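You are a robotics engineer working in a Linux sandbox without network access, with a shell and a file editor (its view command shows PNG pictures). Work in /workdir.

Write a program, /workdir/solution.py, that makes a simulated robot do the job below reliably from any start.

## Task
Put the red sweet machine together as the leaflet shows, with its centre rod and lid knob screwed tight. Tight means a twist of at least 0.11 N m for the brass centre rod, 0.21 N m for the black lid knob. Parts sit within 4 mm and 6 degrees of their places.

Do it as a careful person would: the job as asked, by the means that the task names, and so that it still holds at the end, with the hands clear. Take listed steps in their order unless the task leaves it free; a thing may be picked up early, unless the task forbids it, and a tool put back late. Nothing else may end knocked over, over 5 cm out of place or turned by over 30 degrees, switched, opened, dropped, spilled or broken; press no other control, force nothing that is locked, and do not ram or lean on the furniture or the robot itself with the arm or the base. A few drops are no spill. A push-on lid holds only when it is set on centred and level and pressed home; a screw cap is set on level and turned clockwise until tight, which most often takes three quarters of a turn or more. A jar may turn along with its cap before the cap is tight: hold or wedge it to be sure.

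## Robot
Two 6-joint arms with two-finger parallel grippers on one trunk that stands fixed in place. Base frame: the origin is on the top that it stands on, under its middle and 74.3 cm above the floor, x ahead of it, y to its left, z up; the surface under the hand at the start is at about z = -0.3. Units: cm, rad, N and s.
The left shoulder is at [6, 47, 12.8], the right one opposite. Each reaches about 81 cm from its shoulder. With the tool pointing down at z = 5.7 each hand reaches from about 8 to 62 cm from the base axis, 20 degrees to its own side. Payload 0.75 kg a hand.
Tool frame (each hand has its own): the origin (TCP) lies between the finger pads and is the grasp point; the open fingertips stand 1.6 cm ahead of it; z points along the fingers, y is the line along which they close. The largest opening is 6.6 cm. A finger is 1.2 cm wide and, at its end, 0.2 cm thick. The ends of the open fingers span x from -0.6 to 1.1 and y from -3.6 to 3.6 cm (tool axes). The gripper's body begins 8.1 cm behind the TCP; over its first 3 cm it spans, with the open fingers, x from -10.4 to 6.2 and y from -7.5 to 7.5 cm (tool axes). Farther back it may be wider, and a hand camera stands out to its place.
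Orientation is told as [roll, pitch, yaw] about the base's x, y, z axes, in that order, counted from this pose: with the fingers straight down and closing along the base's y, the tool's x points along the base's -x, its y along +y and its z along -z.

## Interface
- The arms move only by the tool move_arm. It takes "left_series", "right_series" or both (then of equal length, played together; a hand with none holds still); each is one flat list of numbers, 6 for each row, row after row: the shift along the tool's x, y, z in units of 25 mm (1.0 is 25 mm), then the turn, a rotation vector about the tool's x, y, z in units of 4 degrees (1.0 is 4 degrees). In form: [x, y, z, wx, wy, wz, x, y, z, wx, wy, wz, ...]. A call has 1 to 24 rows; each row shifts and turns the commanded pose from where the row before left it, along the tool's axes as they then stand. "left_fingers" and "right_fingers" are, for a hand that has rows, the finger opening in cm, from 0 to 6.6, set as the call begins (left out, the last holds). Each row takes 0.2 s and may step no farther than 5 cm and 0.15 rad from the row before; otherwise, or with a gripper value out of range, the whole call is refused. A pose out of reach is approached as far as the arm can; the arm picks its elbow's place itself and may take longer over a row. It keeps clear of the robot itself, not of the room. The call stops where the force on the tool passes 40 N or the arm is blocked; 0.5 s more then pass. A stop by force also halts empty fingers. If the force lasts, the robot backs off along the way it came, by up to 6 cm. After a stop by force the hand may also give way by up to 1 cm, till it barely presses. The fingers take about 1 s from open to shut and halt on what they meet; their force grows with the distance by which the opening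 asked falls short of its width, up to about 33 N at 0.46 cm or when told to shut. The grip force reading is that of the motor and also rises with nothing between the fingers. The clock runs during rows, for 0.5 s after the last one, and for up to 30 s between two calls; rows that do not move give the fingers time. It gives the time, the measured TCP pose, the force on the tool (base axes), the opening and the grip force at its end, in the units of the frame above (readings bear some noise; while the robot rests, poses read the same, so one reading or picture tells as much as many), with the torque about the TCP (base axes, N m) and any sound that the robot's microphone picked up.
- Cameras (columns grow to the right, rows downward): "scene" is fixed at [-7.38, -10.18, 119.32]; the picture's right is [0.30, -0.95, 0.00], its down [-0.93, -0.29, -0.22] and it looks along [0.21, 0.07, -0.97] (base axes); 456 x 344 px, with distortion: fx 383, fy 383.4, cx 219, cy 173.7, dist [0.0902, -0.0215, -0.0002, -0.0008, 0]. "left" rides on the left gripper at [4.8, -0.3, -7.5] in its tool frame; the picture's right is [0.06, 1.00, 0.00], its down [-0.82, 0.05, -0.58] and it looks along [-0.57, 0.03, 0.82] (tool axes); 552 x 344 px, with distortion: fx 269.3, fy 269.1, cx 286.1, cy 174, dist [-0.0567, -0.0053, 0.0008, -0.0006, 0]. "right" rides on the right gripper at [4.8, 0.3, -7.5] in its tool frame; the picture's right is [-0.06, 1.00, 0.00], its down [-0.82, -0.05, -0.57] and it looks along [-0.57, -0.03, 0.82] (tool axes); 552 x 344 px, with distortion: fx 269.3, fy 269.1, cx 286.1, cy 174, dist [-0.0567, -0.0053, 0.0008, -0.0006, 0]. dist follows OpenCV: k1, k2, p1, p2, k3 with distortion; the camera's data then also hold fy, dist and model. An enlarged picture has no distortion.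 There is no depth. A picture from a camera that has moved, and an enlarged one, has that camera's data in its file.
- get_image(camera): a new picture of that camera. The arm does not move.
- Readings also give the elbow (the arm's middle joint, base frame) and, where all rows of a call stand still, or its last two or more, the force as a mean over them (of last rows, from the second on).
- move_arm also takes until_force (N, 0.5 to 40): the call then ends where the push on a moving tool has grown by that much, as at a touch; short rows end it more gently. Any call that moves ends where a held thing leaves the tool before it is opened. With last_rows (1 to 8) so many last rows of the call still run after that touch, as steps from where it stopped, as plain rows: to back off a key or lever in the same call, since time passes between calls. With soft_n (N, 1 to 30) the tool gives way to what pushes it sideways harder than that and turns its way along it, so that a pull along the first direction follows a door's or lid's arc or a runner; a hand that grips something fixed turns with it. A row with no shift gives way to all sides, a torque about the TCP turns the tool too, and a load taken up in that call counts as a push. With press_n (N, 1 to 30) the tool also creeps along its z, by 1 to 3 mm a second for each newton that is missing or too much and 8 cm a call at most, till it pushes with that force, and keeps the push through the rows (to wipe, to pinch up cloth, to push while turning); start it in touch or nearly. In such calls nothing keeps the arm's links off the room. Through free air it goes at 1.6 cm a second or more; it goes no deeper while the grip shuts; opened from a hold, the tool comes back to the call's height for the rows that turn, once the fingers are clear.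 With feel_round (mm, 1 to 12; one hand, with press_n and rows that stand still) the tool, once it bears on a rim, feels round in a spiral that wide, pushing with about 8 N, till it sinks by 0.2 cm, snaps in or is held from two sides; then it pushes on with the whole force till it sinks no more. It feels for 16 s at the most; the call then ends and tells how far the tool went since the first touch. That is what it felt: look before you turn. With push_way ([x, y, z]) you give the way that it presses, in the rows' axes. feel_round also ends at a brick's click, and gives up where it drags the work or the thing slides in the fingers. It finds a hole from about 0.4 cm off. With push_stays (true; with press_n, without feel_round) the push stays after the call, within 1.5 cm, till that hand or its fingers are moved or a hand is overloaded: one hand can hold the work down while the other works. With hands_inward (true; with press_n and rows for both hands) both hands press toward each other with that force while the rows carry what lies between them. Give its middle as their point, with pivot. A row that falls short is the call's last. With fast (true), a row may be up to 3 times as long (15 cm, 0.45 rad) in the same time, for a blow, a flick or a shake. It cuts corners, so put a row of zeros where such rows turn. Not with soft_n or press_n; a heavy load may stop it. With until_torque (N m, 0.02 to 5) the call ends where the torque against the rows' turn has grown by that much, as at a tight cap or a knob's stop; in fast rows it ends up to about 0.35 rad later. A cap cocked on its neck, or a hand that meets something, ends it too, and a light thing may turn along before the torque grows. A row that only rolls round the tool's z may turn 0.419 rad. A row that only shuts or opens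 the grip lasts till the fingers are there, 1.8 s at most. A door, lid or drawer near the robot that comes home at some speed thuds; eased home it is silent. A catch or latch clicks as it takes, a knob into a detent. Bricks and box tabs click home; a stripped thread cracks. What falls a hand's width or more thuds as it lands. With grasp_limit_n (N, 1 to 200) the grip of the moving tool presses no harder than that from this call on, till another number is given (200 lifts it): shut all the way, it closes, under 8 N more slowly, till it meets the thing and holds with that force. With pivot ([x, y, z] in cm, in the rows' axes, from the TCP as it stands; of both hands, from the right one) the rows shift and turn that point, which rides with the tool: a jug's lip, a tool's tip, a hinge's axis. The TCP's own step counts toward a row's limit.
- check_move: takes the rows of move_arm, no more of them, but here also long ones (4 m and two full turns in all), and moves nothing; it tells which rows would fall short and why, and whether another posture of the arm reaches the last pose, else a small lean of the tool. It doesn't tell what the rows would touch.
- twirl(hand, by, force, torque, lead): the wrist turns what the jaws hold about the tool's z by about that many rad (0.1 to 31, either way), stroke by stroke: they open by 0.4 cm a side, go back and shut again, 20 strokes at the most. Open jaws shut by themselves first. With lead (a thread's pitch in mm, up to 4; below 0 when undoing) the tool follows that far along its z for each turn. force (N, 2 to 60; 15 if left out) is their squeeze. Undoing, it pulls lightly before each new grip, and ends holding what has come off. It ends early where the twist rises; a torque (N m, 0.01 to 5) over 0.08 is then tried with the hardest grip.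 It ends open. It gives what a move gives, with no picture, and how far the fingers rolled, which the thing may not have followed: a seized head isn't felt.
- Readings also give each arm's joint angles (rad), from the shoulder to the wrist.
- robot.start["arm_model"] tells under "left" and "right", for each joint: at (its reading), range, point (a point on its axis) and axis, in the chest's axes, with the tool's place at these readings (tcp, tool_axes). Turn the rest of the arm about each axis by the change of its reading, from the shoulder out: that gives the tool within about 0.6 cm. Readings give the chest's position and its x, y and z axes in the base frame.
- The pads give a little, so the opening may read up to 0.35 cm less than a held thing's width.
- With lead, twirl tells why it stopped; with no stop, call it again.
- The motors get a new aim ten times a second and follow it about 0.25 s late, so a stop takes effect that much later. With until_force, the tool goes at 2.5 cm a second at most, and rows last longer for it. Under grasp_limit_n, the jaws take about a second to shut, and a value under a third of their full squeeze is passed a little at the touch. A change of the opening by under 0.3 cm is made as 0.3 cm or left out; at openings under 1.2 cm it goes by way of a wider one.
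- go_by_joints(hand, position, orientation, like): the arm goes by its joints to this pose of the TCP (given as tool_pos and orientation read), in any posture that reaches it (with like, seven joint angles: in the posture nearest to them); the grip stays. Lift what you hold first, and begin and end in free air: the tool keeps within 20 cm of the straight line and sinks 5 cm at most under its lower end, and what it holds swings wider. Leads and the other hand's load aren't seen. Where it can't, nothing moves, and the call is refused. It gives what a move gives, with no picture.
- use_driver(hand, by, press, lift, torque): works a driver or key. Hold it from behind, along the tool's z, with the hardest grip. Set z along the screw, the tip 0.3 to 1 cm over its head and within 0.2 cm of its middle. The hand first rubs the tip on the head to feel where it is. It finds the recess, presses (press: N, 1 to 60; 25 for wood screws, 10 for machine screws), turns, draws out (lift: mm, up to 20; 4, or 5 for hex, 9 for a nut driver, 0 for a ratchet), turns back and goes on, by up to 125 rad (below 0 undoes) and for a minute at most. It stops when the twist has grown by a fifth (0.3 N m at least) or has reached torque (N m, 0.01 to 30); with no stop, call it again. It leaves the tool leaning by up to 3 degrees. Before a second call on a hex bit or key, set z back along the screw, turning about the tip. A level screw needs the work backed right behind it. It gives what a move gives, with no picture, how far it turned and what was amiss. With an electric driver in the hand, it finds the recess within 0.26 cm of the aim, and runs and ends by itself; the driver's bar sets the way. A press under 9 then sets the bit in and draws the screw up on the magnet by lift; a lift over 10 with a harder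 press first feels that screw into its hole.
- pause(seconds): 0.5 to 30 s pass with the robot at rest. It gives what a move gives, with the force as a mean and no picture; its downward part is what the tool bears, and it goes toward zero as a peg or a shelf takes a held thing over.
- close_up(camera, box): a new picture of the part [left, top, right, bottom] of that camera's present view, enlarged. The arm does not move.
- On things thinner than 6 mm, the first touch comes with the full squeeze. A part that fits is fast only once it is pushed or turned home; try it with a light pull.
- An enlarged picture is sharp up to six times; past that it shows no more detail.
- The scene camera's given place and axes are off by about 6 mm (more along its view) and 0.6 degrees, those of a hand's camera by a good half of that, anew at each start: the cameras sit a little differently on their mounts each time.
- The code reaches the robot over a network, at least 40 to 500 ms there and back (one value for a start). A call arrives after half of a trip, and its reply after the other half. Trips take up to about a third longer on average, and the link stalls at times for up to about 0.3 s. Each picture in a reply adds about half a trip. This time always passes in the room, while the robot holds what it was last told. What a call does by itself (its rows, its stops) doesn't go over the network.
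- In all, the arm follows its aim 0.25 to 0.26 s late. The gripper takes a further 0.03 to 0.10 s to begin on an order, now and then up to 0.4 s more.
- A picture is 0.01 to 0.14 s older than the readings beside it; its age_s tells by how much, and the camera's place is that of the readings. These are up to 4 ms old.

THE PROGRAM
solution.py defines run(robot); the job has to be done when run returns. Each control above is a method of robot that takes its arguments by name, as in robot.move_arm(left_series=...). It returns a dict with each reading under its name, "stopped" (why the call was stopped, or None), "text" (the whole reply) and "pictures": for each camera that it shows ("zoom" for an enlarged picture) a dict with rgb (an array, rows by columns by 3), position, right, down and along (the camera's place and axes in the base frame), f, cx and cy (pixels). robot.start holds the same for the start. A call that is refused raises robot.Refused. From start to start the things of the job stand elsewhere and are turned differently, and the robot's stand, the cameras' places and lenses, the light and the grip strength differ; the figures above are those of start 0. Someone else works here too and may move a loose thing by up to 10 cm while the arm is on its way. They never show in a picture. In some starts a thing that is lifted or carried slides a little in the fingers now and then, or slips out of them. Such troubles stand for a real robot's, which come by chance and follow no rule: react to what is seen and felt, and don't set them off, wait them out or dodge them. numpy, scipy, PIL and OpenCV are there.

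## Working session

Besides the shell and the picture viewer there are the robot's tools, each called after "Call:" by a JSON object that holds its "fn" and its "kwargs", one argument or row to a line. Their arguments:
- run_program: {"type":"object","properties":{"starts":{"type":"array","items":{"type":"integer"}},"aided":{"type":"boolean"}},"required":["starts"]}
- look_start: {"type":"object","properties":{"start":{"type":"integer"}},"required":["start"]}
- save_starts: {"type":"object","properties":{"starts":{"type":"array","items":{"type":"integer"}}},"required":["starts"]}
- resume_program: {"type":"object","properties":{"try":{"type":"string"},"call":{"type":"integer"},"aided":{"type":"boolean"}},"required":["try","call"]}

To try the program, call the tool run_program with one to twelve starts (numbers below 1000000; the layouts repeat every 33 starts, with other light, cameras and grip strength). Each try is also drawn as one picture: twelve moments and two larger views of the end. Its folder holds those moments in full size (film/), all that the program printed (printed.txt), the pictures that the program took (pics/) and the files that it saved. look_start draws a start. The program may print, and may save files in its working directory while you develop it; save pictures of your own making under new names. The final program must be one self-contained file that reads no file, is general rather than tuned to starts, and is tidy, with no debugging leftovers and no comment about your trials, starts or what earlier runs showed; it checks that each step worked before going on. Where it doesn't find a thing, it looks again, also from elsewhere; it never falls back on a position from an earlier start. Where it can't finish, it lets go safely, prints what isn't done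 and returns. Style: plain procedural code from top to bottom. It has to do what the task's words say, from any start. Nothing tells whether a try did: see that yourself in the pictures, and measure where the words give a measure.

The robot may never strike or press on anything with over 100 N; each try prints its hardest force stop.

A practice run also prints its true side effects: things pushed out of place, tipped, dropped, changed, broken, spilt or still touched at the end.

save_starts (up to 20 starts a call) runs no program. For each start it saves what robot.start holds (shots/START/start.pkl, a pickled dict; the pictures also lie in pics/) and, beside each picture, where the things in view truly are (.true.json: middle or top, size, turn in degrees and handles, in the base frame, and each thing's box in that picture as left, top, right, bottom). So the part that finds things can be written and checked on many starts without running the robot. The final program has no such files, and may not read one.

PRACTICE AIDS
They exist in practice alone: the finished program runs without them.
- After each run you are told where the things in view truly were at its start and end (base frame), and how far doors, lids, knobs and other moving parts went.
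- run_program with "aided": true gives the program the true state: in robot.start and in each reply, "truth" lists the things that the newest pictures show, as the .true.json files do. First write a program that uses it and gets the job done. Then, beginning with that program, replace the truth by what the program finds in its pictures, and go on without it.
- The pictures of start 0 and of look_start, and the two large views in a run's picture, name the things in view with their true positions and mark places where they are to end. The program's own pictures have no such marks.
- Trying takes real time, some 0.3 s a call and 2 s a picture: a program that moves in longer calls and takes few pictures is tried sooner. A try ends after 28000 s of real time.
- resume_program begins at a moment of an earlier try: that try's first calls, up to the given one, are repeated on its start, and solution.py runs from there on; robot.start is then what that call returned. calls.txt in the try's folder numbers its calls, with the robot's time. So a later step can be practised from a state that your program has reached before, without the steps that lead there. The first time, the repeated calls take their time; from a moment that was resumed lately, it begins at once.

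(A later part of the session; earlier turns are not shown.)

Call:
{"fn": "run_program", "kwargs": {
  "starts": [140,141,142,143,144,145,146,147,148,149,150,151]
}}

```text
start 140: the program ran to its end; ended at 2529 s after 1304 calls; force stops 0; side effects: none; picture: runs/042_start140/film.png
truly, at the start (base frame, cm): red sweet machine body middle [34.3, 7.4, 6.3], turned -93.0 degrees; grooved corner post middle [31.8, -12.5, 6.4], turned -95.0 degrees; grooved corner post middle [38.5, -13.2, 6.4], turned -95.0 degrees; grooved corner post middle [31.1, -19.5, 6.4], turned -95.0 degrees; grooved corner post middle [37.8, -20.1, 6.4], turned -95.0 degrees; yellow-edged window pane middle [36.5, 32.5, 5.5], turned -75.0 degrees; yellow-edged window pane middle [41.3, 33.8, 5.5], turned -75.0 degrees; yellow-edged window pane middle [46.6, 35.2, 5.5], turned -75.0 degrees; yellow-edged window pane middle [51.4, 36.4, 5.5], turned -75.0 degrees; coin plate middle [48.7, -9.0, 0.9], turned -62.0 degrees; white dispensing wheel middle [13.3, -2.4, 0.6], turned -87.0 degrees; blue stirrer middle [39.1, 20.6, 0.1], turned -94.0 degrees; square red lid middle [24.6, -37.1, 0.8], turned 161.0 degrees; brass centre rod middle [29.1, -4.9, 5.4], turned -92.0 degrees; black lid knob middle [47.5, -22.1, 0.3], turned 173.0 degrees; holed post rack middle [31.0, -16.0, 0.4], turned -95.0 degrees
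truly, at the end (base frame, cm): red sweet machine body middle [34.3, 7.4, 6.3], turned -93.0 degrees; grooved corner post middle [41.5, 12.2, 14.5], turned -92.0 degrees; grooved corner post middle [31.1, 12.8, 14.5], turned -3.0 degrees; grooved corner post middle [41.0, 1.8, 14.5], turned -93.0 degrees; grooved corner post middle [30.6, 2.3, 14.5], turned -93.0 degrees; yellow-edged window pane middle [35.7, 2.1, 15.4], turned 177.0 degrees; yellow-edged window pane middle [30.9, 7.5, 15.4], turned 87.0 degrees; yellow-edged window pane middle [36.2, 12.5, 15.4], turned 177.0 degrees; yellow-edged window pane middle [41.3, 7.0, 15.4], turned 87.0 degrees; coin plate middle [27.6, 7.6, 7.2], turned -93.0 degrees; square red lid middle [35.9, 7.2, 21.5], turned -93.0 degrees; brass centre rod middle [36.0, 7.3, 18.0], turned -168.0 degrees; black lid knob middle [36.0, 7.3, 23.8], turned 136.0 degrees; slotted pane rack middle [43.7, 34.5, 0.7], turned -75.0 degrees
Trying again: the stirrer doesn't go into its seat
The rod held a twist of 0.21 N m.
The knob held a twist of 0.31 N m.
The sweet machine is assembled.

start 141: the program ran to its end; ended at 2774 s after 1414 calls; force stops 0; side effects: none; picture: runs/042_start141/film.png
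truly, at the start (base frame, cm): red sweet machine body middle [26.3, 0.0, 6.8], turned -91.0 degrees; grooved corner post middle [30.2, -23.3, 6.9], turned -97.0 degrees; grooved corner post middle [36.8, -24.0, 6.9], turned -97.0 degrees; grooved corner post middle [29.4, -30.2, 6.9], turned -97.0 degrees; grooved corner post middle [36.0, -31.0, 6.9], turned -97.0 degrees; yellow-edged window pane middle [20.2, 29.0, 6.0], turned -80.0 degrees; yellow-edged window pane middle [25.1, 29.9, 6.0], turned -80.0 degrees; yellow-edged window pane middle [30.4, 30.8, 6.0], turned -80.0 degrees; yellow-edged window pane middle [35.3, 31.7, 6.0], turned -80.0 degrees; coin plate middle [8.6, -17.0, 1.4], turned 123.0 degrees; white dispensing wheel middle [14.1, 14.5, 1.2], turned -91.0 degrees; blue stirrer middle [33.2, 14.3, 0.7], turned 165.0 degrees; square red lid middle [25.8, -44.6, 1.4], turned 128.0 degrees; brass centre rod middle [30.1, -16.3, 5.9], turned -90.0 degrees; black lid knob middle [43.1, -8.5, 0.9], turned 88.0 degrees; holed post rack middle [29.3, -26.7, 1.0], turned -97.0 degrees
truly, at the end (base frame, cm): red sweet machine body middle [26.3, 0.0, 6.8], turned -91.0 degrees; grooved corner post middle [22.9, 5.3, 15.0], turned -91.0 degrees; grooved corner post middle [33.1, -5.3, 15.0], turned 89.0 degrees; grooved corner post middle [22.7, -5.1, 15.0], turned 89.0 degrees; yellow-edged window pane middle [33.2, -0.1, 15.9], turned 89.0 degrees; yellow-edged window pane middle [22.8, 0.2, 15.9], turned 89.0 degrees; coin plate middle [19.6, 0.1, 7.7], turned -91.0 degrees; square red lid middle [28.0, 0.0, 22.0], turned -1.0 degrees; brass centre rod middle [28.0, 0.0, 18.5], turned 44.0 degrees; black lid knob middle [28.0, 0.0, 24.3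], turned 17.0 degrees; slotted pane rack middle [27.7, 30.3, 1.3], turned -80.0 degrees; holed post rack middle [29.1, -26.7, 1.0], turned -96.0 degrees
The rod held a twist of 0.18 N m.
Trying again: the post 1 isn't held as planned
Trying again: the pane 1 doesn't go into its seat
Trying again: the pane 1 isn't held as planned
The knob held a twist of 0.29 N m.
The sweet machine is assembled.

start 142: the program ran to its end; ended at 2666 s after 1347 calls; force stops 0; side effects: none; picture: runs/042_start142/film.png
truly, at the start (base frame, cm): red sweet machine body middle [15.6, 4.4, 5.9], turned -179.0 degrees; grooved corner post middle [32.1, -10.8, 6.0], turned -85.0 degrees; grooved corner post middle [38.7, -10.2, 6.0], turned -85.0 degrees; grooved corner post middle [32.7, -17.7, 6.0], turned -85.0 degrees; grooved corner post middle [39.3, -17.2, 6.0], turned -85.0 degrees; yellow-edged window pane middle [22.6, 25.6, 5.1], turned -73.0 degrees; yellow-edged window pane middle [27.3, 27.1, 5.1], turned -73.0 degrees; yellow-edged window pane middle [32.5, 28.7, 5.1], turned -73.0 degrees; yellow-edged window pane middle [37.3, 30.2, 5.1], turned -73.0 degrees; coin plate middle [46.3, 0.9, 0.5], turned 178.0 degrees; white dispensing wheel middle [5.6, 30.2, 0.3], turned 91.0 degrees; blue stirrer middle [36.2, 9.5, -0.2], turned 38.0 degrees; square red lid middle [39.9, -34.4, 0.5], turned 167.0 degrees; brass centre rod middle [29.5, -4.5, 5.0], turned -77.0 degrees; holed post rack middle [31.9, -14.3, 0.1], turned -85.0 degrees; slotted pane rack middle [29.9, 27.9, 0.4], turned -73.0 degrees
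truly, at the end (base frame, cm): red sweet machine body middle [15.6, 4.4, 5.9], turned -179.0 degrees; grooved corner post middle [10.3, 7.8, 14.1], turned -89.0 degrees; grooved corner post middle [10.5, -2.6, 14.1], turned -179.0 degrees; grooved corner post middle [20.7, 8.0, 14.1], turned -89.0 degrees; grooved corner post middle [20.9, -2.5, 14.1], turned 2.0 degrees; yellow-edged window pane middle [15.7, -2.5, 15.0], turned 1.0 degrees; yellow-edged window pane middle [15.5, 7.9, 15.0], turned -179.0 degrees; yellow-edged window pane middle [20.8, 2.7, 15.0], turned 91.0 degrees; yellow-edged window pane middle [10.4, 2.6, 15.0], turned 91.0 degrees; coin plate middle [15.5, 11.1, 6.8], turned -179.0 degrees; white dispensing wheel middle [15.6, 2.7, 9.0], turned -178.0 degrees; blue stirrer middle [15.6, 2.8, 10.9], turned 84.0 degrees; square red lid middle [15.6, 2.6, 21.1], turned -180.0 degrees; brass centre rod middle [15.6, 2.7, 17.6], turned 154.0 degrees; black lid knob middle [15.6, 2.7, 23.4], turned -30.0 degrees; slotted pane rack middle [29.9, 27.9, 0.4], turned -73.0 degrees
The rod held a twist of 0.20 N m.
Trying again: the post 1 isn't held as planned
Trying again: the lid doesn't go into its seat
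The knob held a twist of 0.31 N m.
The sweet machine is assembled.

start 143: the program ran to its end; ended at 2553 s after 1321 calls; force stops 0; side effects: none; picture: runs/042_start143/film.png
truly, at the start (base frame, cm): red sweet machine body middle [29.5, 3.0, 6.5], turned -93.0 degrees; grooved corner post middle [32.8, -15.8, 6.6], turned -86.0 degrees; grooved corner post middle [39.5, -15.4, 6.6], turned -86.0 degrees; grooved corner post middle [33.2, -22.8, 6.6], turned -86.0 degrees; grooved corner post middle [39.9, -22.3, 6.6], turned -86.0 degrees; yellow-edged window pane middle [22.9, 32.0, 5.7], turned -95.0 degrees; yellow-edged window pane middle [27.9, 31.6, 5.7], turned -95.0 degrees; yellow-edged window pane middle [33.2, 31.1, 5.7], turned -95.0 degrees; yellow-edged window pane middle [38.2, 30.7, 5.7], turned -95.0 degrees; coin plate middle [4.5, -14.4, 1.1], turned -19.0 degrees; white dispensing wheel middle [47.7, 6.2, 0.8], turned -113.0 degrees; blue stirrer middle [9.7, 19.2, 0.3], turned -57.0 degrees; square red lid middle [27.6, -39.7, 1.0], turned 155.0 degrees; brass centre rod middle [45.1, -9.3, 5.6], turned -90.0 degrees; black lid knob middle [10.4, 6.8, 0.5], turned 105.0 degrees; holed post rack middle [32.5, -19.3, 0.6], turned -86.0 degrees
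truly, at the end (base frame, cm): red sweet machine body middle [29.5, 3.0, 6.5], turned -93.0 degrees; grooved corner post middle [36.7, 7.9, 14.7], turned -92.0 degrees; grooved corner post middle [26.3, 8.4, 14.7], turned -93.0 degrees; grooved corner post middle [36.2, -2.5, 14.7], turned -92.0 degrees; grooved corner post middle [25.8, -2.0, 14.7], turned 87.0 degrees; yellow-edged window pane middle [31.4, 8.1, 15.6], turned 177.0 degrees; yellow-edged window pane middle [26.0, 3.2, 15.6], turned 88.0 degrees; yellow-edged window pane middle [36.4, 2.7, 15.6], turned 88.0 degrees; yellow-edged window pane middle [30.9, -2.3, 15.6], turned -2.0 degrees; coin plate middle [22.8, 3.4, 7.4], turned -93.0 degrees; white dispensing wheel middle [31.2, 2.9, 9.5], turned 147.0 degrees; square red lid middle [31.3, 2.8, 21.7], turned 87.0 degrees; brass centre rod middle [31.2, 2.9, 18.2], turned -46.0 degrees; black lid knob middle [31.2, 2.9, 24.0], turned -177.0 degrees; slotted pane rack middle [30.5, 31.4, 0.9], turned -95.0 degrees
Trying again: the wheel isn't held as planned
The rod held a twist of 0.20 N m.
The knob held a twist of 0.31 N m.
The sweet machine is assembled.

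start 144: the program ran to its end; ended at 2841 s after 1342 calls; force stops 0; side effects: none; picture: runs/042_start144/film.png
truly, at the start (base frame, cm): red sweet machine body middle [25.7, 13.4, 5.9], turned -97.0 degrees; grooved corner post middle [34.9, -11.4, 6.1], turned -98.0 degrees; grooved corner post middle [41.6, -12.3, 6.1], turned -98.0 degrees; grooved corner post middle [33.9, -18.3, 6.1], turned -98.0 degrees; grooved corner post middle [40.5, -19.3, 6.1], turned -98.0 degrees; yellow-edged window pane middle [26.0, 33.1, 5.1], turned -104.0 degrees; yellow-edged window pane middle [30.9, 31.8, 5.1], turned -104.0 degrees; yellow-edged window pane middle [36.1, 30.5, 5.1], turned -104.0 degrees; yellow-edged window pane middle [41.0, 29.2, 5.1], turned -104.0 degrees; coin plate middle [6.5, 10.4, 0.5], turned 149.0 degrees; white dispensing wheel middle [43.2, 13.9, 0.3], turned -8.0 degrees; blue stirrer middle [3.1, 26.4, -0.2], turned 110.0 degrees; square red lid middle [7.0, -27.7, 0.5], turned 174.0 degrees; brass centre rod middle [31.1, -3.2, 5.1], turned -60.0 degrees; black lid knob middle [35.3, -30.1, 0.0], turned -110.0 degrees; holed post rack middle [33.9, -14.7, 0.1], turned -98.0 degrees
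truly, at the end (base frame, cm): red sweet machine body middle [25.7, 13.4, 5.9], turned -97.0 degrees; grooved corner post middle [33.3, 17.7, 14.2], turned -97.0 degrees; grooved corner post middle [31.9, 7.4, 14.2], turned -97.0 degrees; grooved corner post middle [22.9, 19.1, 14.2], turned -7.0 degrees; grooved corner post middle [21.6, 8.8, 14.2], turned -97.0 degrees; yellow-edged window pane middle [26.8, 8.1, 15.0], turned 173.0 degrees; yellow-edged window pane middle [22.2, 14.0, 15.0], turned -97.0 degrees; yellow-edged window pane middle [28.1, 18.4, 15.0], turned 173.0 degrees; yellow-edged window pane middle [32.6, 12.7, 15.0], turned 83.0 degrees; coin plate middle [19.1, 14.3, 6.8], turned -97.0 degrees; white dispensing wheel middle [27.4, 13.2, 9.0], turned 144.0 degrees; square red lid middle [27.5, 13.2, 21.2], turned -7.0 degrees; brass centre rod middle [27.4, 13.2, 17.6], turned -171.0 degrees; black lid knob middle [27.4, 13.2, 23.5], turned -142.0 degrees; slotted pane rack middle [33.4, 31.2, 0.4], turned -104.0 degrees
Trying again: the wheel isn't where it was
The rod held a twist of 0.24 N m.
The knob held a twist of 0.28 N m.
The sweet machine is assembled.

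start 145: the program ran to its end; ended at 2464 s after 1281 calls; force stops 0; side effects: none; picture: runs/042_start145/film.png
truly, at the start (base frame, cm): red sweet machine body middle [15.7, 7.8, 5.9], turned -87.0 degrees; grooved corner post middle [15.8, -8.4, 6.1], turned -77.0 degrees; grooved corner post middle [22.4, -6.9, 6.1], turned -77.0 degrees; grooved corner post middle [17.3, -15.2, 6.1], turned -77.0 degrees; grooved corner post middle [23.9, -13.7, 6.1], turned -77.0 degrees; yellow-edged window pane middle [21.7, 36.0, 5.1], turned -87.0 degrees; yellow-edged window pane middle [26.7, 36.2, 5.1], turned -87.0 degrees; yellow-edged window pane middle [32.1, 36.5, 5.1], turned -87.0 degrees; yellow-edged window pane middle [37.1, 36.8, 5.1], turned -87.0 degrees; coin plate middle [30.8, 1.9, 0.5], turned -34.0 degrees; white dispensing wheel middle [20.5, 22.5, 0.3], turned -97.0 degrees; blue stirrer middle [32.4, 24.7, -0.2], turned -80.0 degrees; square red lid middle [29.4, -34.6, 0.5], turned -69.0 degrees; brass centre rod middle [39.9, -2.3, 5.0], turned -99.0 degrees; black lid knob middle [39.9, 10.0, 0.0], turned 26.0 degrees; holed post rack middle [16.1, -11.9, 0.1], turned -77.0 degrees
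truly, at the end (base frame, cm): red sweet machine body middle [15.7, 7.8, 5.9], turned -87.0 degrees; grooved corner post middle [12.0, 12.9, 14.2], turned -178.0 degrees; grooved corner post middle [22.9, 2.9, 14.2], turned -87.0 degrees; grooved corner post middle [12.4, 2.5, 14.2], turned -178.0 degrees; yellow-edged window pane middle [17.2, 13.1, 15.0], turned -178.0 degrees; yellow-edged window pane middle [12.2, 7.7, 15.0], turned 92.0 degrees; yellow-edged window pane middle [22.6, 8.2, 15.0], turned 93.0 degrees; yellow-edged window pane middle [17.6, 2.7, 15.0], turned -177.0 degrees; coin plate middle [9.1, 7.5, 6.8], turned -87.0 degrees; white dispensing wheel middle [17.5, 7.8, 9.0], turned -88.0 degrees; blue stirrer middle [17.5, 7.9, 10.9], turned 86.0 degrees; square red lid middle [17.3, 7.8, 21.1], turned -178.0 degrees; brass centre rod middle [17.4, 7.9, 17.6], turned -46.0 degrees; black lid knob middle [17.4, 7.9, 23.4], turned -59.0 degrees; slotted pane rack middle [29.4, 36.4, 0.4], turned -87.0 degrees
The rod held a twist of 0.17 N m.
Trying again: the post 4 isn't held as planned
The knob held a twist of 0.30 N m.
The sweet machine is assembled.

start 146: the program ran to its end; ended at 2781 s after 1409 calls; force stops 0; side effects: none; picture: runs/042_start146/film.png
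truly, at the start (base frame, cm): red sweet machine body middle [32.0, 4.9, 6.3], turned -88.0 degrees; grooved corner post middle [30.1, -9.7, 6.5], turned -91.0 degrees; grooved corner post middle [36.8, -9.8, 6.5], turned -91.0 degrees; grooved corner post middle [29.9, -16.7, 6.5], turned -91.0 degrees; grooved corner post middle [36.6, -16.8, 6.5], turned -91.0 degrees; yellow-edged window pane middle [18.9, 33.1, 5.5], turned -88.0 degrees; yellow-edged window pane middle [23.9, 33.3, 5.5], turned -88.0 degrees; yellow-edged window pane middle [29.3, 33.5, 5.5], turned -88.0 degrees; yellow-edged window pane middle [34.3, 33.7, 5.5], turned -88.0 degrees; coin plate middle [45.3, -25.1, 0.9], turned -169.0 degrees; white dispensing wheel middle [32.8, 20.1, 0.7], turned -98.0 degrees; blue stirrer middle [43.2, 21.3, 0.2], turned -155.0 degrees; square red lid middle [23.8, -35.6, 0.9], turned 76.0 degrees; brass centre rod middle [45.9, -2.5, 5.4], turned -107.0 degrees; black lid knob middle [8.3, 12.2, 0.4], turned 81.0 degrees; holed post rack middle [29.5, -13.2, 0.5], turned -91.0 degrees
truly, at the end (base frame, cm): red sweet machine body middle [32.0, 4.9, 6.3], turned -88.0 degrees; grooved corner post middle [28.6, -0.5, 14.6], turned -89.0 degrees; grooved corner post middle [28.4, 10.0, 14.6], turned -89.0 degrees; grooved corner post middle [39.1, -0.2, 14.6], turned -88.0 degrees; grooved corner post middle [38.8, 10.2, 14.6], turned 2.0 degrees; yellow-edged window pane middle [33.6, 10.1, 15.4], turned -179.0 degrees; yellow-edged window pane middle [28.5, 4.8, 15.4], turned 92.0 degrees; yellow-edged window pane middle [38.9, 5.1, 15.4], turned 92.0 degrees; yellow-edged window pane middle [33.9, -0.3, 15.4], turned 2.0 degrees; coin plate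 middle [25.3, 4.7, 7.2], turned -88.0 degrees; white dispensing wheel middle [33.7, 5.0, 9.4], turned 151.0 degrees; blue stirrer middle [33.7, 5.0, 11.3], turned 1.0 degrees; square red lid middle [33.6, 4.8, 21.5], turned -89.0 degrees; brass centre rod middle [33.7, 4.9, 18.0], turned -133.0 degrees; black lid knob middle [33.7, 4.9, 23.8], turned 77.0 degrees; slotted pane rack middle [26.6, 33.4, 0.8], turned -88.0 degrees
The rod held a twist of 0.21 N m.
Trying again: the post 1 doesn't go into its seat
Trying again: the lid has slipped out of the fingers
The knob held a twist of 0.30 N m.
The sweet machine is assembled.

start 147: the program ran to its end; ended at 6749 s after 2972 calls; force stops 0; side effects: none; picture: runs/042_start147/film.png
truly, at the start (base frame, cm): red sweet machine body middle [28.7, 10.0, 6.6], turned -88.0 degrees; grooved corner post middle [32.1, -8.2, 6.8], turned -86.0 degrees; grooved corner post middle [38.8, -7.8, 6.8], turned -86.0 degrees; grooved corner post middle [32.6, -15.2, 6.8], turned -86.0 degrees; grooved corner post middle [39.3, -14.7, 6.8], turned -86.0 degrees; yellow-edged window pane middle [30.9, 35.7, 5.8], turned -82.0 degrees; yellow-edged window pane middle [35.8, 36.4, 5.8], turned -82.0 degrees; yellow-edged window pane middle [41.2, 37.2, 5.8], turned -82.0 degrees; yellow-edged window pane middle [46.1, 37.9, 5.8], turned -82.0 degrees; coin plate middle [10.3, -2.8, 1.2], turned -68.0 degrees; white dispensing wheel middle [19.5, 24.5, 1.0], turned -87.0 degrees; blue stirrer middle [10.1, 9.6, 0.5], turned -175.0 degrees; square red lid middle [32.2, -31.2, 1.2], turned -87.0 degrees; brass centre rod middle [45.2, 9.2, 5.8], turned -73.0 degrees; black lid knob middle [44.3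, 1.8, 0.7], turned -137.0 degrees; holed post rack middle [31.9, -11.7, 0.8], turned -86.0 degrees
truly, at the end (base frame, cm): red sweet machine body middle [28.7, 10.0, 6.6], turned -88.0 degrees; grooved corner post middle [35.8, 5.1, 14.9], turned -88.0 degrees; grooved corner post middle [25.0, 15.1, 14.9], turned -88.0 degrees; grooved corner post middle [35.4, 15.5, 14.9], turned -88.0 degrees; grooved corner post middle [25.4, 4.7, 14.9], turned -88.0 degrees; yellow-edged window pane middle [30.6, 4.9, 15.7], turned -178.0 degrees; yellow-edged window pane middle [35.5, 10.3, 15.7], turned 92.0 degrees; yellow-edged window pane middle [25.2, 9.9, 15.7], turned -88.0 degrees; yellow-edged window pane middle [30.1, 15.3, 15.7], turned -178.0 degrees; coin plate middle [22.0, 9.7, 7.5], turned -88.0 degrees; white dispensing wheel middle [30.4, 10.0, 9.7], turned 151.0 degrees; blue stirrer middle [30.5, 10.1, 11.6], turned -180.0 degrees; square red lid middle [41.9, -19.6, 2.4], turned -87.0 degrees; brass centre rod middle [30.4, 10.1, 18.3], turned 169.0 degrees; black lid knob middle [44.3, 1.8, 0.7], turned -137.0 degrees; slotted pane rack middle [38.3, 36.8, 1.1], turned -82.0 degrees
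Trying again: the stirrer isn't where it was
The rod held a twist of 0.24 N m.
Trying again: the post 3 doesn't go into its seat
Trying again: the lid has slipped out of the fingers
Trying again: the lid can't be found
Trying again: the lid can't be found
Trying again: the lid can't be found
Trying again: the lid can't be found
Trying again: the lid can't be found
Trying again: the lid can't be found
Trying again: the lid can't be found
Trying again: the lid can't be found
Trying again: the lid can't be found
Trying again: the lid can't be found
Trying again: the lid can't be found
Stopped because the lid can't be found. Not done: lid, knob.

start 148: the program ran to its end; ended at 2417 s after 1305 calls; force stops 0; side effects: none; picture: runs/042_start148/film.png
truly, at the start (base frame, cm): red sweet machine body middle [31.1, 9.4, 6.3], turned -79.0 degrees; grooved corner post middle [26.7, -9.4, 6.5], turned -67.0 degrees; grooved corner post middle [32.9, -6.8, 6.5], turned -67.0 degrees; grooved corner post middle [29.4, -15.8, 6.5], turned -67.0 degrees; grooved corner post middle [35.6, -13.2, 6.5], turned -67.0 degrees; yellow-edged window pane middle [8.5, 25.7, 5.5], turned -66.0 degrees; yellow-edged window pane middle [13.1, 27.7, 5.5], turned -66.0 degrees; yellow-edged window pane middle [18.0, 30.0, 5.5], turned -66.0 degrees; yellow-edged window pane middle [22.5, 32.0, 5.5], turned -66.0 degrees; coin plate middle [54.4, -14.7, 0.9], turned -140.0 degrees; white dispensing wheel middle [35.5, 29.1, 0.7], turned -97.0 degrees; blue stirrer middle [12.3, 9.0, 0.2], turned -11.0 degrees; square red lid middle [32.4, -32.0, 0.9], turned -140.0 degrees; brass centre rod middle [44.6, -4.5, 5.5], turned -69.0 degrees; black lid knob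 middle [47.9, 4.6, 0.4], turned 25.0 degrees; holed post rack middle [27.6, -12.8, 0.5], turned -67.0 degrees
truly, at the end (base frame, cm): red sweet machine body middle [31.1, 9.4, 6.3], turned -79.0 degrees; grooved corner post middle [38.9, 5.6, 14.6], turned -79.0 degrees; grooved corner post middle [36.9, 15.8, 14.6], turned -169.0 degrees; grooved corner post middle [28.6, 3.6, 14.6], turned -79.0 degrees; grooved corner post middle [26.7, 13.9, 14.6], turned -79.0 degrees; yellow-edged window pane middle [33.7, 4.6, 15.4], turned -169.0 degrees; yellow-edged window pane middle [37.8, 10.7, 15.4], turned 101.0 degrees; yellow-edged window pane middle [27.7, 8.8, 15.4], turned -79.0 degrees; yellow-edged window pane middle [31.8, 14.9, 15.4], turned -169.0 degrees; coin plate middle [24.5, 8.1, 7.2], turned -79.0 degrees; white dispensing wheel middle [32.7, 9.7, 9.4], turned 165.0 degrees; blue stirrer middle [32.7, 9.7, 11.3], turned 10.0 degrees; square red lid middle [32.7, 9.8, 21.6], turned -169.0 degrees; brass centre rod middle [32.8, 9.7, 18.0], turned -150.0 degrees; black lid knob middle [32.8, 9.7, 23.9], turned -40.0 degrees; slotted pane rack middle [15.5, 28.8, 0.8], turned -66.0 degrees
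The rod held a twist of 0.19 N m.
The knob held a twist of 0.32 N m.
The sweet machine is assembled.

start 149: the program ran to its end; ended at 2763 s after 1358 calls; force stops 0; side effects: none; picture: runs/042_start149/film.png
truly, at the start (base frame, cm): red sweet machine body middle [27.1, 2.6, 6.5], turned -92.0 degrees; grooved corner post middle [27.9, -17.8, 6.7], turned -74.0 degrees; grooved corner post middle [34.3, -16.0, 6.7], turned -74.0 degrees; grooved corner post middle [29.8, -24.5, 6.7], turned -74.0 degrees; grooved corner post middle [36.2, -22.7, 6.7], turned -74.0 degrees; yellow-edged window pane middle [33.9, 34.5, 5.7], turned -114.0 degrees; yellow-edged window pane middle [38.5, 32.5, 5.7], turned -114.0 degrees; yellow-edged window pane middle [43.4, 30.2, 5.7], turned -114.0 degrees; yellow-edged window pane middle [48.0, 28.2, 5.7], turned -114.0 degrees; coin plate middle [41.7, -23.1, 1.1], turned -98.0 degrees; white dispensing wheel middle [25.2, 17.1, 0.9], turned -104.0 degrees; square red lid middle [33.5, -42.2, 1.1], turned 134.0 degrees; brass centre rod middle [43.7, -10.5, 5.6], turned -95.0 degrees; black lid knob middle [42.4, -2.4, 0.6], turned 88.0 degrees; holed post rack middle [28.4, -21.3, 0.7], turned -74.0 degrees; sweet machine leaflet middle [61.6, -5.2, 12.9], turned -93.0 degrees
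truly, at the end (base frame, cm): red sweet machine body middle [27.1, 2.6, 6.5], turned -92.0 degrees; grooved corner post middle [23.4, -2.5, 14.8], turned 87.0 degrees; grooved corner post middle [33.8, -2.9, 14.8], turned -91.0 degrees; grooved corner post middle [23.9, 7.9, 14.8], turned 179.0 degrees; yellow-edged window pane middle [28.6, -2.7, 15.6], turned 178.0 degrees; yellow-edged window pane middle [29.0, 7.7, 15.6], turned 178.0 degrees; yellow-edged window pane middle [23.7, 2.7, 15.6], turned 88.0 degrees; yellow-edged window pane middle [34.0, 2.3, 15.6], turned 88.0 degrees; coin plate middle [20.4, 2.8, 7.4], turned -92.0 degrees; white dispensing wheel middle [28.8, 2.5, 9.6], turned 151.0 degrees; blue stirrer middle [28.9, 2.5, 11.5], turned -92.0 degrees; square red lid middle [28.9, 2.6, 21.7], turned 177.0 degrees; black lid knob middle [28.8, 2.5, 24.0], turned 29.0 degrees; slotted pane rack middle [40.9, 31.4, 1.0], turned -114.0 degrees
The rod held a twist of 0.19 N m.
Trying again: the post 2 isn't held as planned
The left arm goes on by relative steps: it found no way there; nothing moved
The knob held a twist of 0.30 N m.
The sweet machine is assembled.

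start 150: the program ran to its end; ended at 2798 s after 1319 calls; force stops 0; side effects: none; picture: runs/042_start150/film.png
truly, at the start (base frame, cm): red sweet machine body middle [20.4, 1.0, 6.2], turned 104.0 degrees; grooved corner post middle [26.6, -26.4, 6.4], turned -93.0 degrees; grooved corner post middle [33.3, -26.7, 6.4], turned -93.0 degrees; grooved corner post middle [26.2, -33.3, 6.4], turned -93.0 degrees; grooved corner post middle [32.9, -33.7, 6.4], turned -93.0 degrees; yellow-edged window pane middle [17.6, 21.0, 5.4], turned -80.0 degrees; yellow-edged window pane middle [22.5, 21.9, 5.4], turned -80.0 degrees; yellow-edged window pane middle [27.9, 22.9, 5.4], turned -80.0 degrees; yellow-edged window pane middle [32.8, 23.8, 5.4], turned -80.0 degrees; coin plate middle [42.1, -36.3, 0.8], turned 91.0 degrees; white dispensing wheel middle [52.8, 18.5, 0.6], turned 165.0 degrees; blue stirrer middle [38.3, -4.6, 0.1], turned 125.0 degrees; square red lid middle [29.9, -55.4, 0.8], turned 175.0 degrees; brass centre rod middle [34.4, -19.3, 5.4], turned -129.0 degrees; black lid knob middle [17.6, -13.2, 0.3], turned -109.0 degrees; slotted pane rack middle [25.2, 22.4, 0.7], turned -80.0 degrees
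truly, at the end (base frame, cm): red sweet machine body middle [20.4, 1.0, 6.2], turned 104.0 degrees; grooved corner post middle [15.0, -5.7, 14.5], turned -76.0 degrees; grooved corner post middle [12.5, 4.4, 14.5], turned -76.0 degrees; grooved corner post middle [22.6, 6.9, 14.5], turned -75.0 degrees; yellow-edged window pane middle [17.5, 5.6, 15.3], turned -166.0 degrees; yellow-edged window pane middle [13.7, -0.7, 15.3], turned 104.0 degrees; coin plate middle [26.9, 2.6, 7.1], turned 104.0 degrees; white dispensing wheel middle [18.7, 0.6, 9.3], turned -17.0 degrees; blue stirrer middle [18.8, 0.7, 11.2], turned 104.0 degrees; square red lid middle [18.8, 0.5, 21.5], turned -166.0 degrees; black lid knob middle [18.8, 0.6, 23.8], turned -119.0 degrees; holed post rack middle [25.8, -29.8, 0.4], turned -93.0 degrees; slotted pane rack middle [25.2, 22.4, 0.7], turned -80.0 degrees
The rod held a twist of 0.19 N m.
The knob held a twist of 0.31 N m.
The sweet machine is assembled.

start 151: the program ran to its end; ended at 2990 s after 1328 calls; force stops 0; side effects: none; picture: runs/042_start151/film.png
truly, at the start (base frame, cm): red sweet machine body middle [22.1, 12.3, 6.2], turned 89.0 degrees; grooved corner post middle [25.7, -15.1, 6.3], turned -100.0 degrees; grooved corner post middle [32.3, -16.3, 6.3], turned -100.0 degrees; grooved corner post middle [24.5, -22.0, 6.3], turned -100.0 degrees; grooved corner post middle [31.1, -23.2, 6.3], turned -100.0 degrees; yellow-edged window pane middle [23.9, 36.8, 5.4], turned -99.0 degrees; yellow-edged window pane middle [28.8, 36.0, 5.4], turned -99.0 degrees; yellow-edged window pane middle [34.2, 35.1, 5.4], turned -99.0 degrees; yellow-edged window pane middle [39.1, 34.2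, 5.4], turned -99.0 degrees; coin plate middle [40.9, -24.5, 0.8], turned -50.0 degrees; white dispensing wheel middle [-1.2, 20.2, 0.5], turned 172.0 degrees; blue stirrer middle [40.0, 13.2, 0.0], turned -116.0 degrees; square red lid middle [32.4, -41.1, 0.7], turned -101.0 degrees; brass centre rod middle [32.1, -5.3, 5.3], turned -79.0 degrees; black lid knob middle [23.3, -0.8, 0.2], turned 114.0 degrees; holed post rack middle [24.6, -18.5, 0.3], turned -100.0 degrees
truly, at the end (base frame, cm): red sweet machine body middle [22.1, 12.3, 6.2], turned 89.0 degrees; grooved corner post middle [15.3, 17.6, 14.4], turned -92.0 degrees; grooved corner post middle [25.7, 17.4, 14.4], turned -91.0 degrees; grooved corner post middle [15.0, 7.3, 14.4], turned -91.0 degrees; yellow-edged window pane middle [20.5, 17.5, 15.3], turned 179.0 degrees; yellow-edged window pane middle [25.6, 12.2, 15.3], turned 89.0 degrees; yellow-edged window pane middle [15.2, 12.5, 15.3], turned -91.0 degrees; yellow-edged window pane middle [20.2, 7.1, 15.3], turned -1.0 degrees; coin plate middle [28.8, 12.1, 7.1], turned 89.0 degrees; white dispensing wheel middle [20.4, 12.3, 9.2], turned -152.0 degrees; blue stirrer middle [20.4, 12.3, 11.1], turned -92.0 degrees; square red lid middle [20.4, 12.3, 21.4], turned -91.0 degrees; brass centre rod middle [20.4, 12.3, 17.9], turned -1.0 degrees; black lid knob middle [20.4, 12.3, 23.7], turned 123.0 degrees; slotted pane rack middle [31.4, 35.5, 0.6], turned -99.0 degrees
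Trying again: the wheel isn't held as planned
The rod held a twist of 0.20 N m.
The knob held a twist of 0.30 N m.
The sweet machine is assembled.
```

```bash
cd /workdir; cmp solution.py dev/clean_2100.py && echo same; wc -l solution.py; ls runs | tail -15; ls runs/042_start147; cat runs/042_start147/printed.txt | tail -20
```

```text
same
2009 solution.py
041_start137
041_start138
041_start139
042_start140
042_start141
042_start142
042_start143
042_start144
042_start145
042_start146
042_start147
042_start148
042_start149
042_start150
042_start151
calls.txt
film
film.png
pics
printed.txt
solution.py
Trying again: the stirrer isn't where it was
The rod held a twist of 0.24 N m.
Trying again: the post 3 doesn't go into its seat
Trying again: the lid has slipped out of the fingers
Trying again: the lid can't be found
Trying again: the lid can't be found
Trying again: the lid can't be found
Trying again: the lid can't be found
Trying again: the lid can't be found
Trying again: the lid can't be found
Trying again: the lid can't be found
Trying again: the lid can't be found
Trying again: the lid can't be found
Trying again: the lid can't be found
Trying again: the lid can't be found
Stopped because the lid can't be found. Not done: lid, knob.
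```

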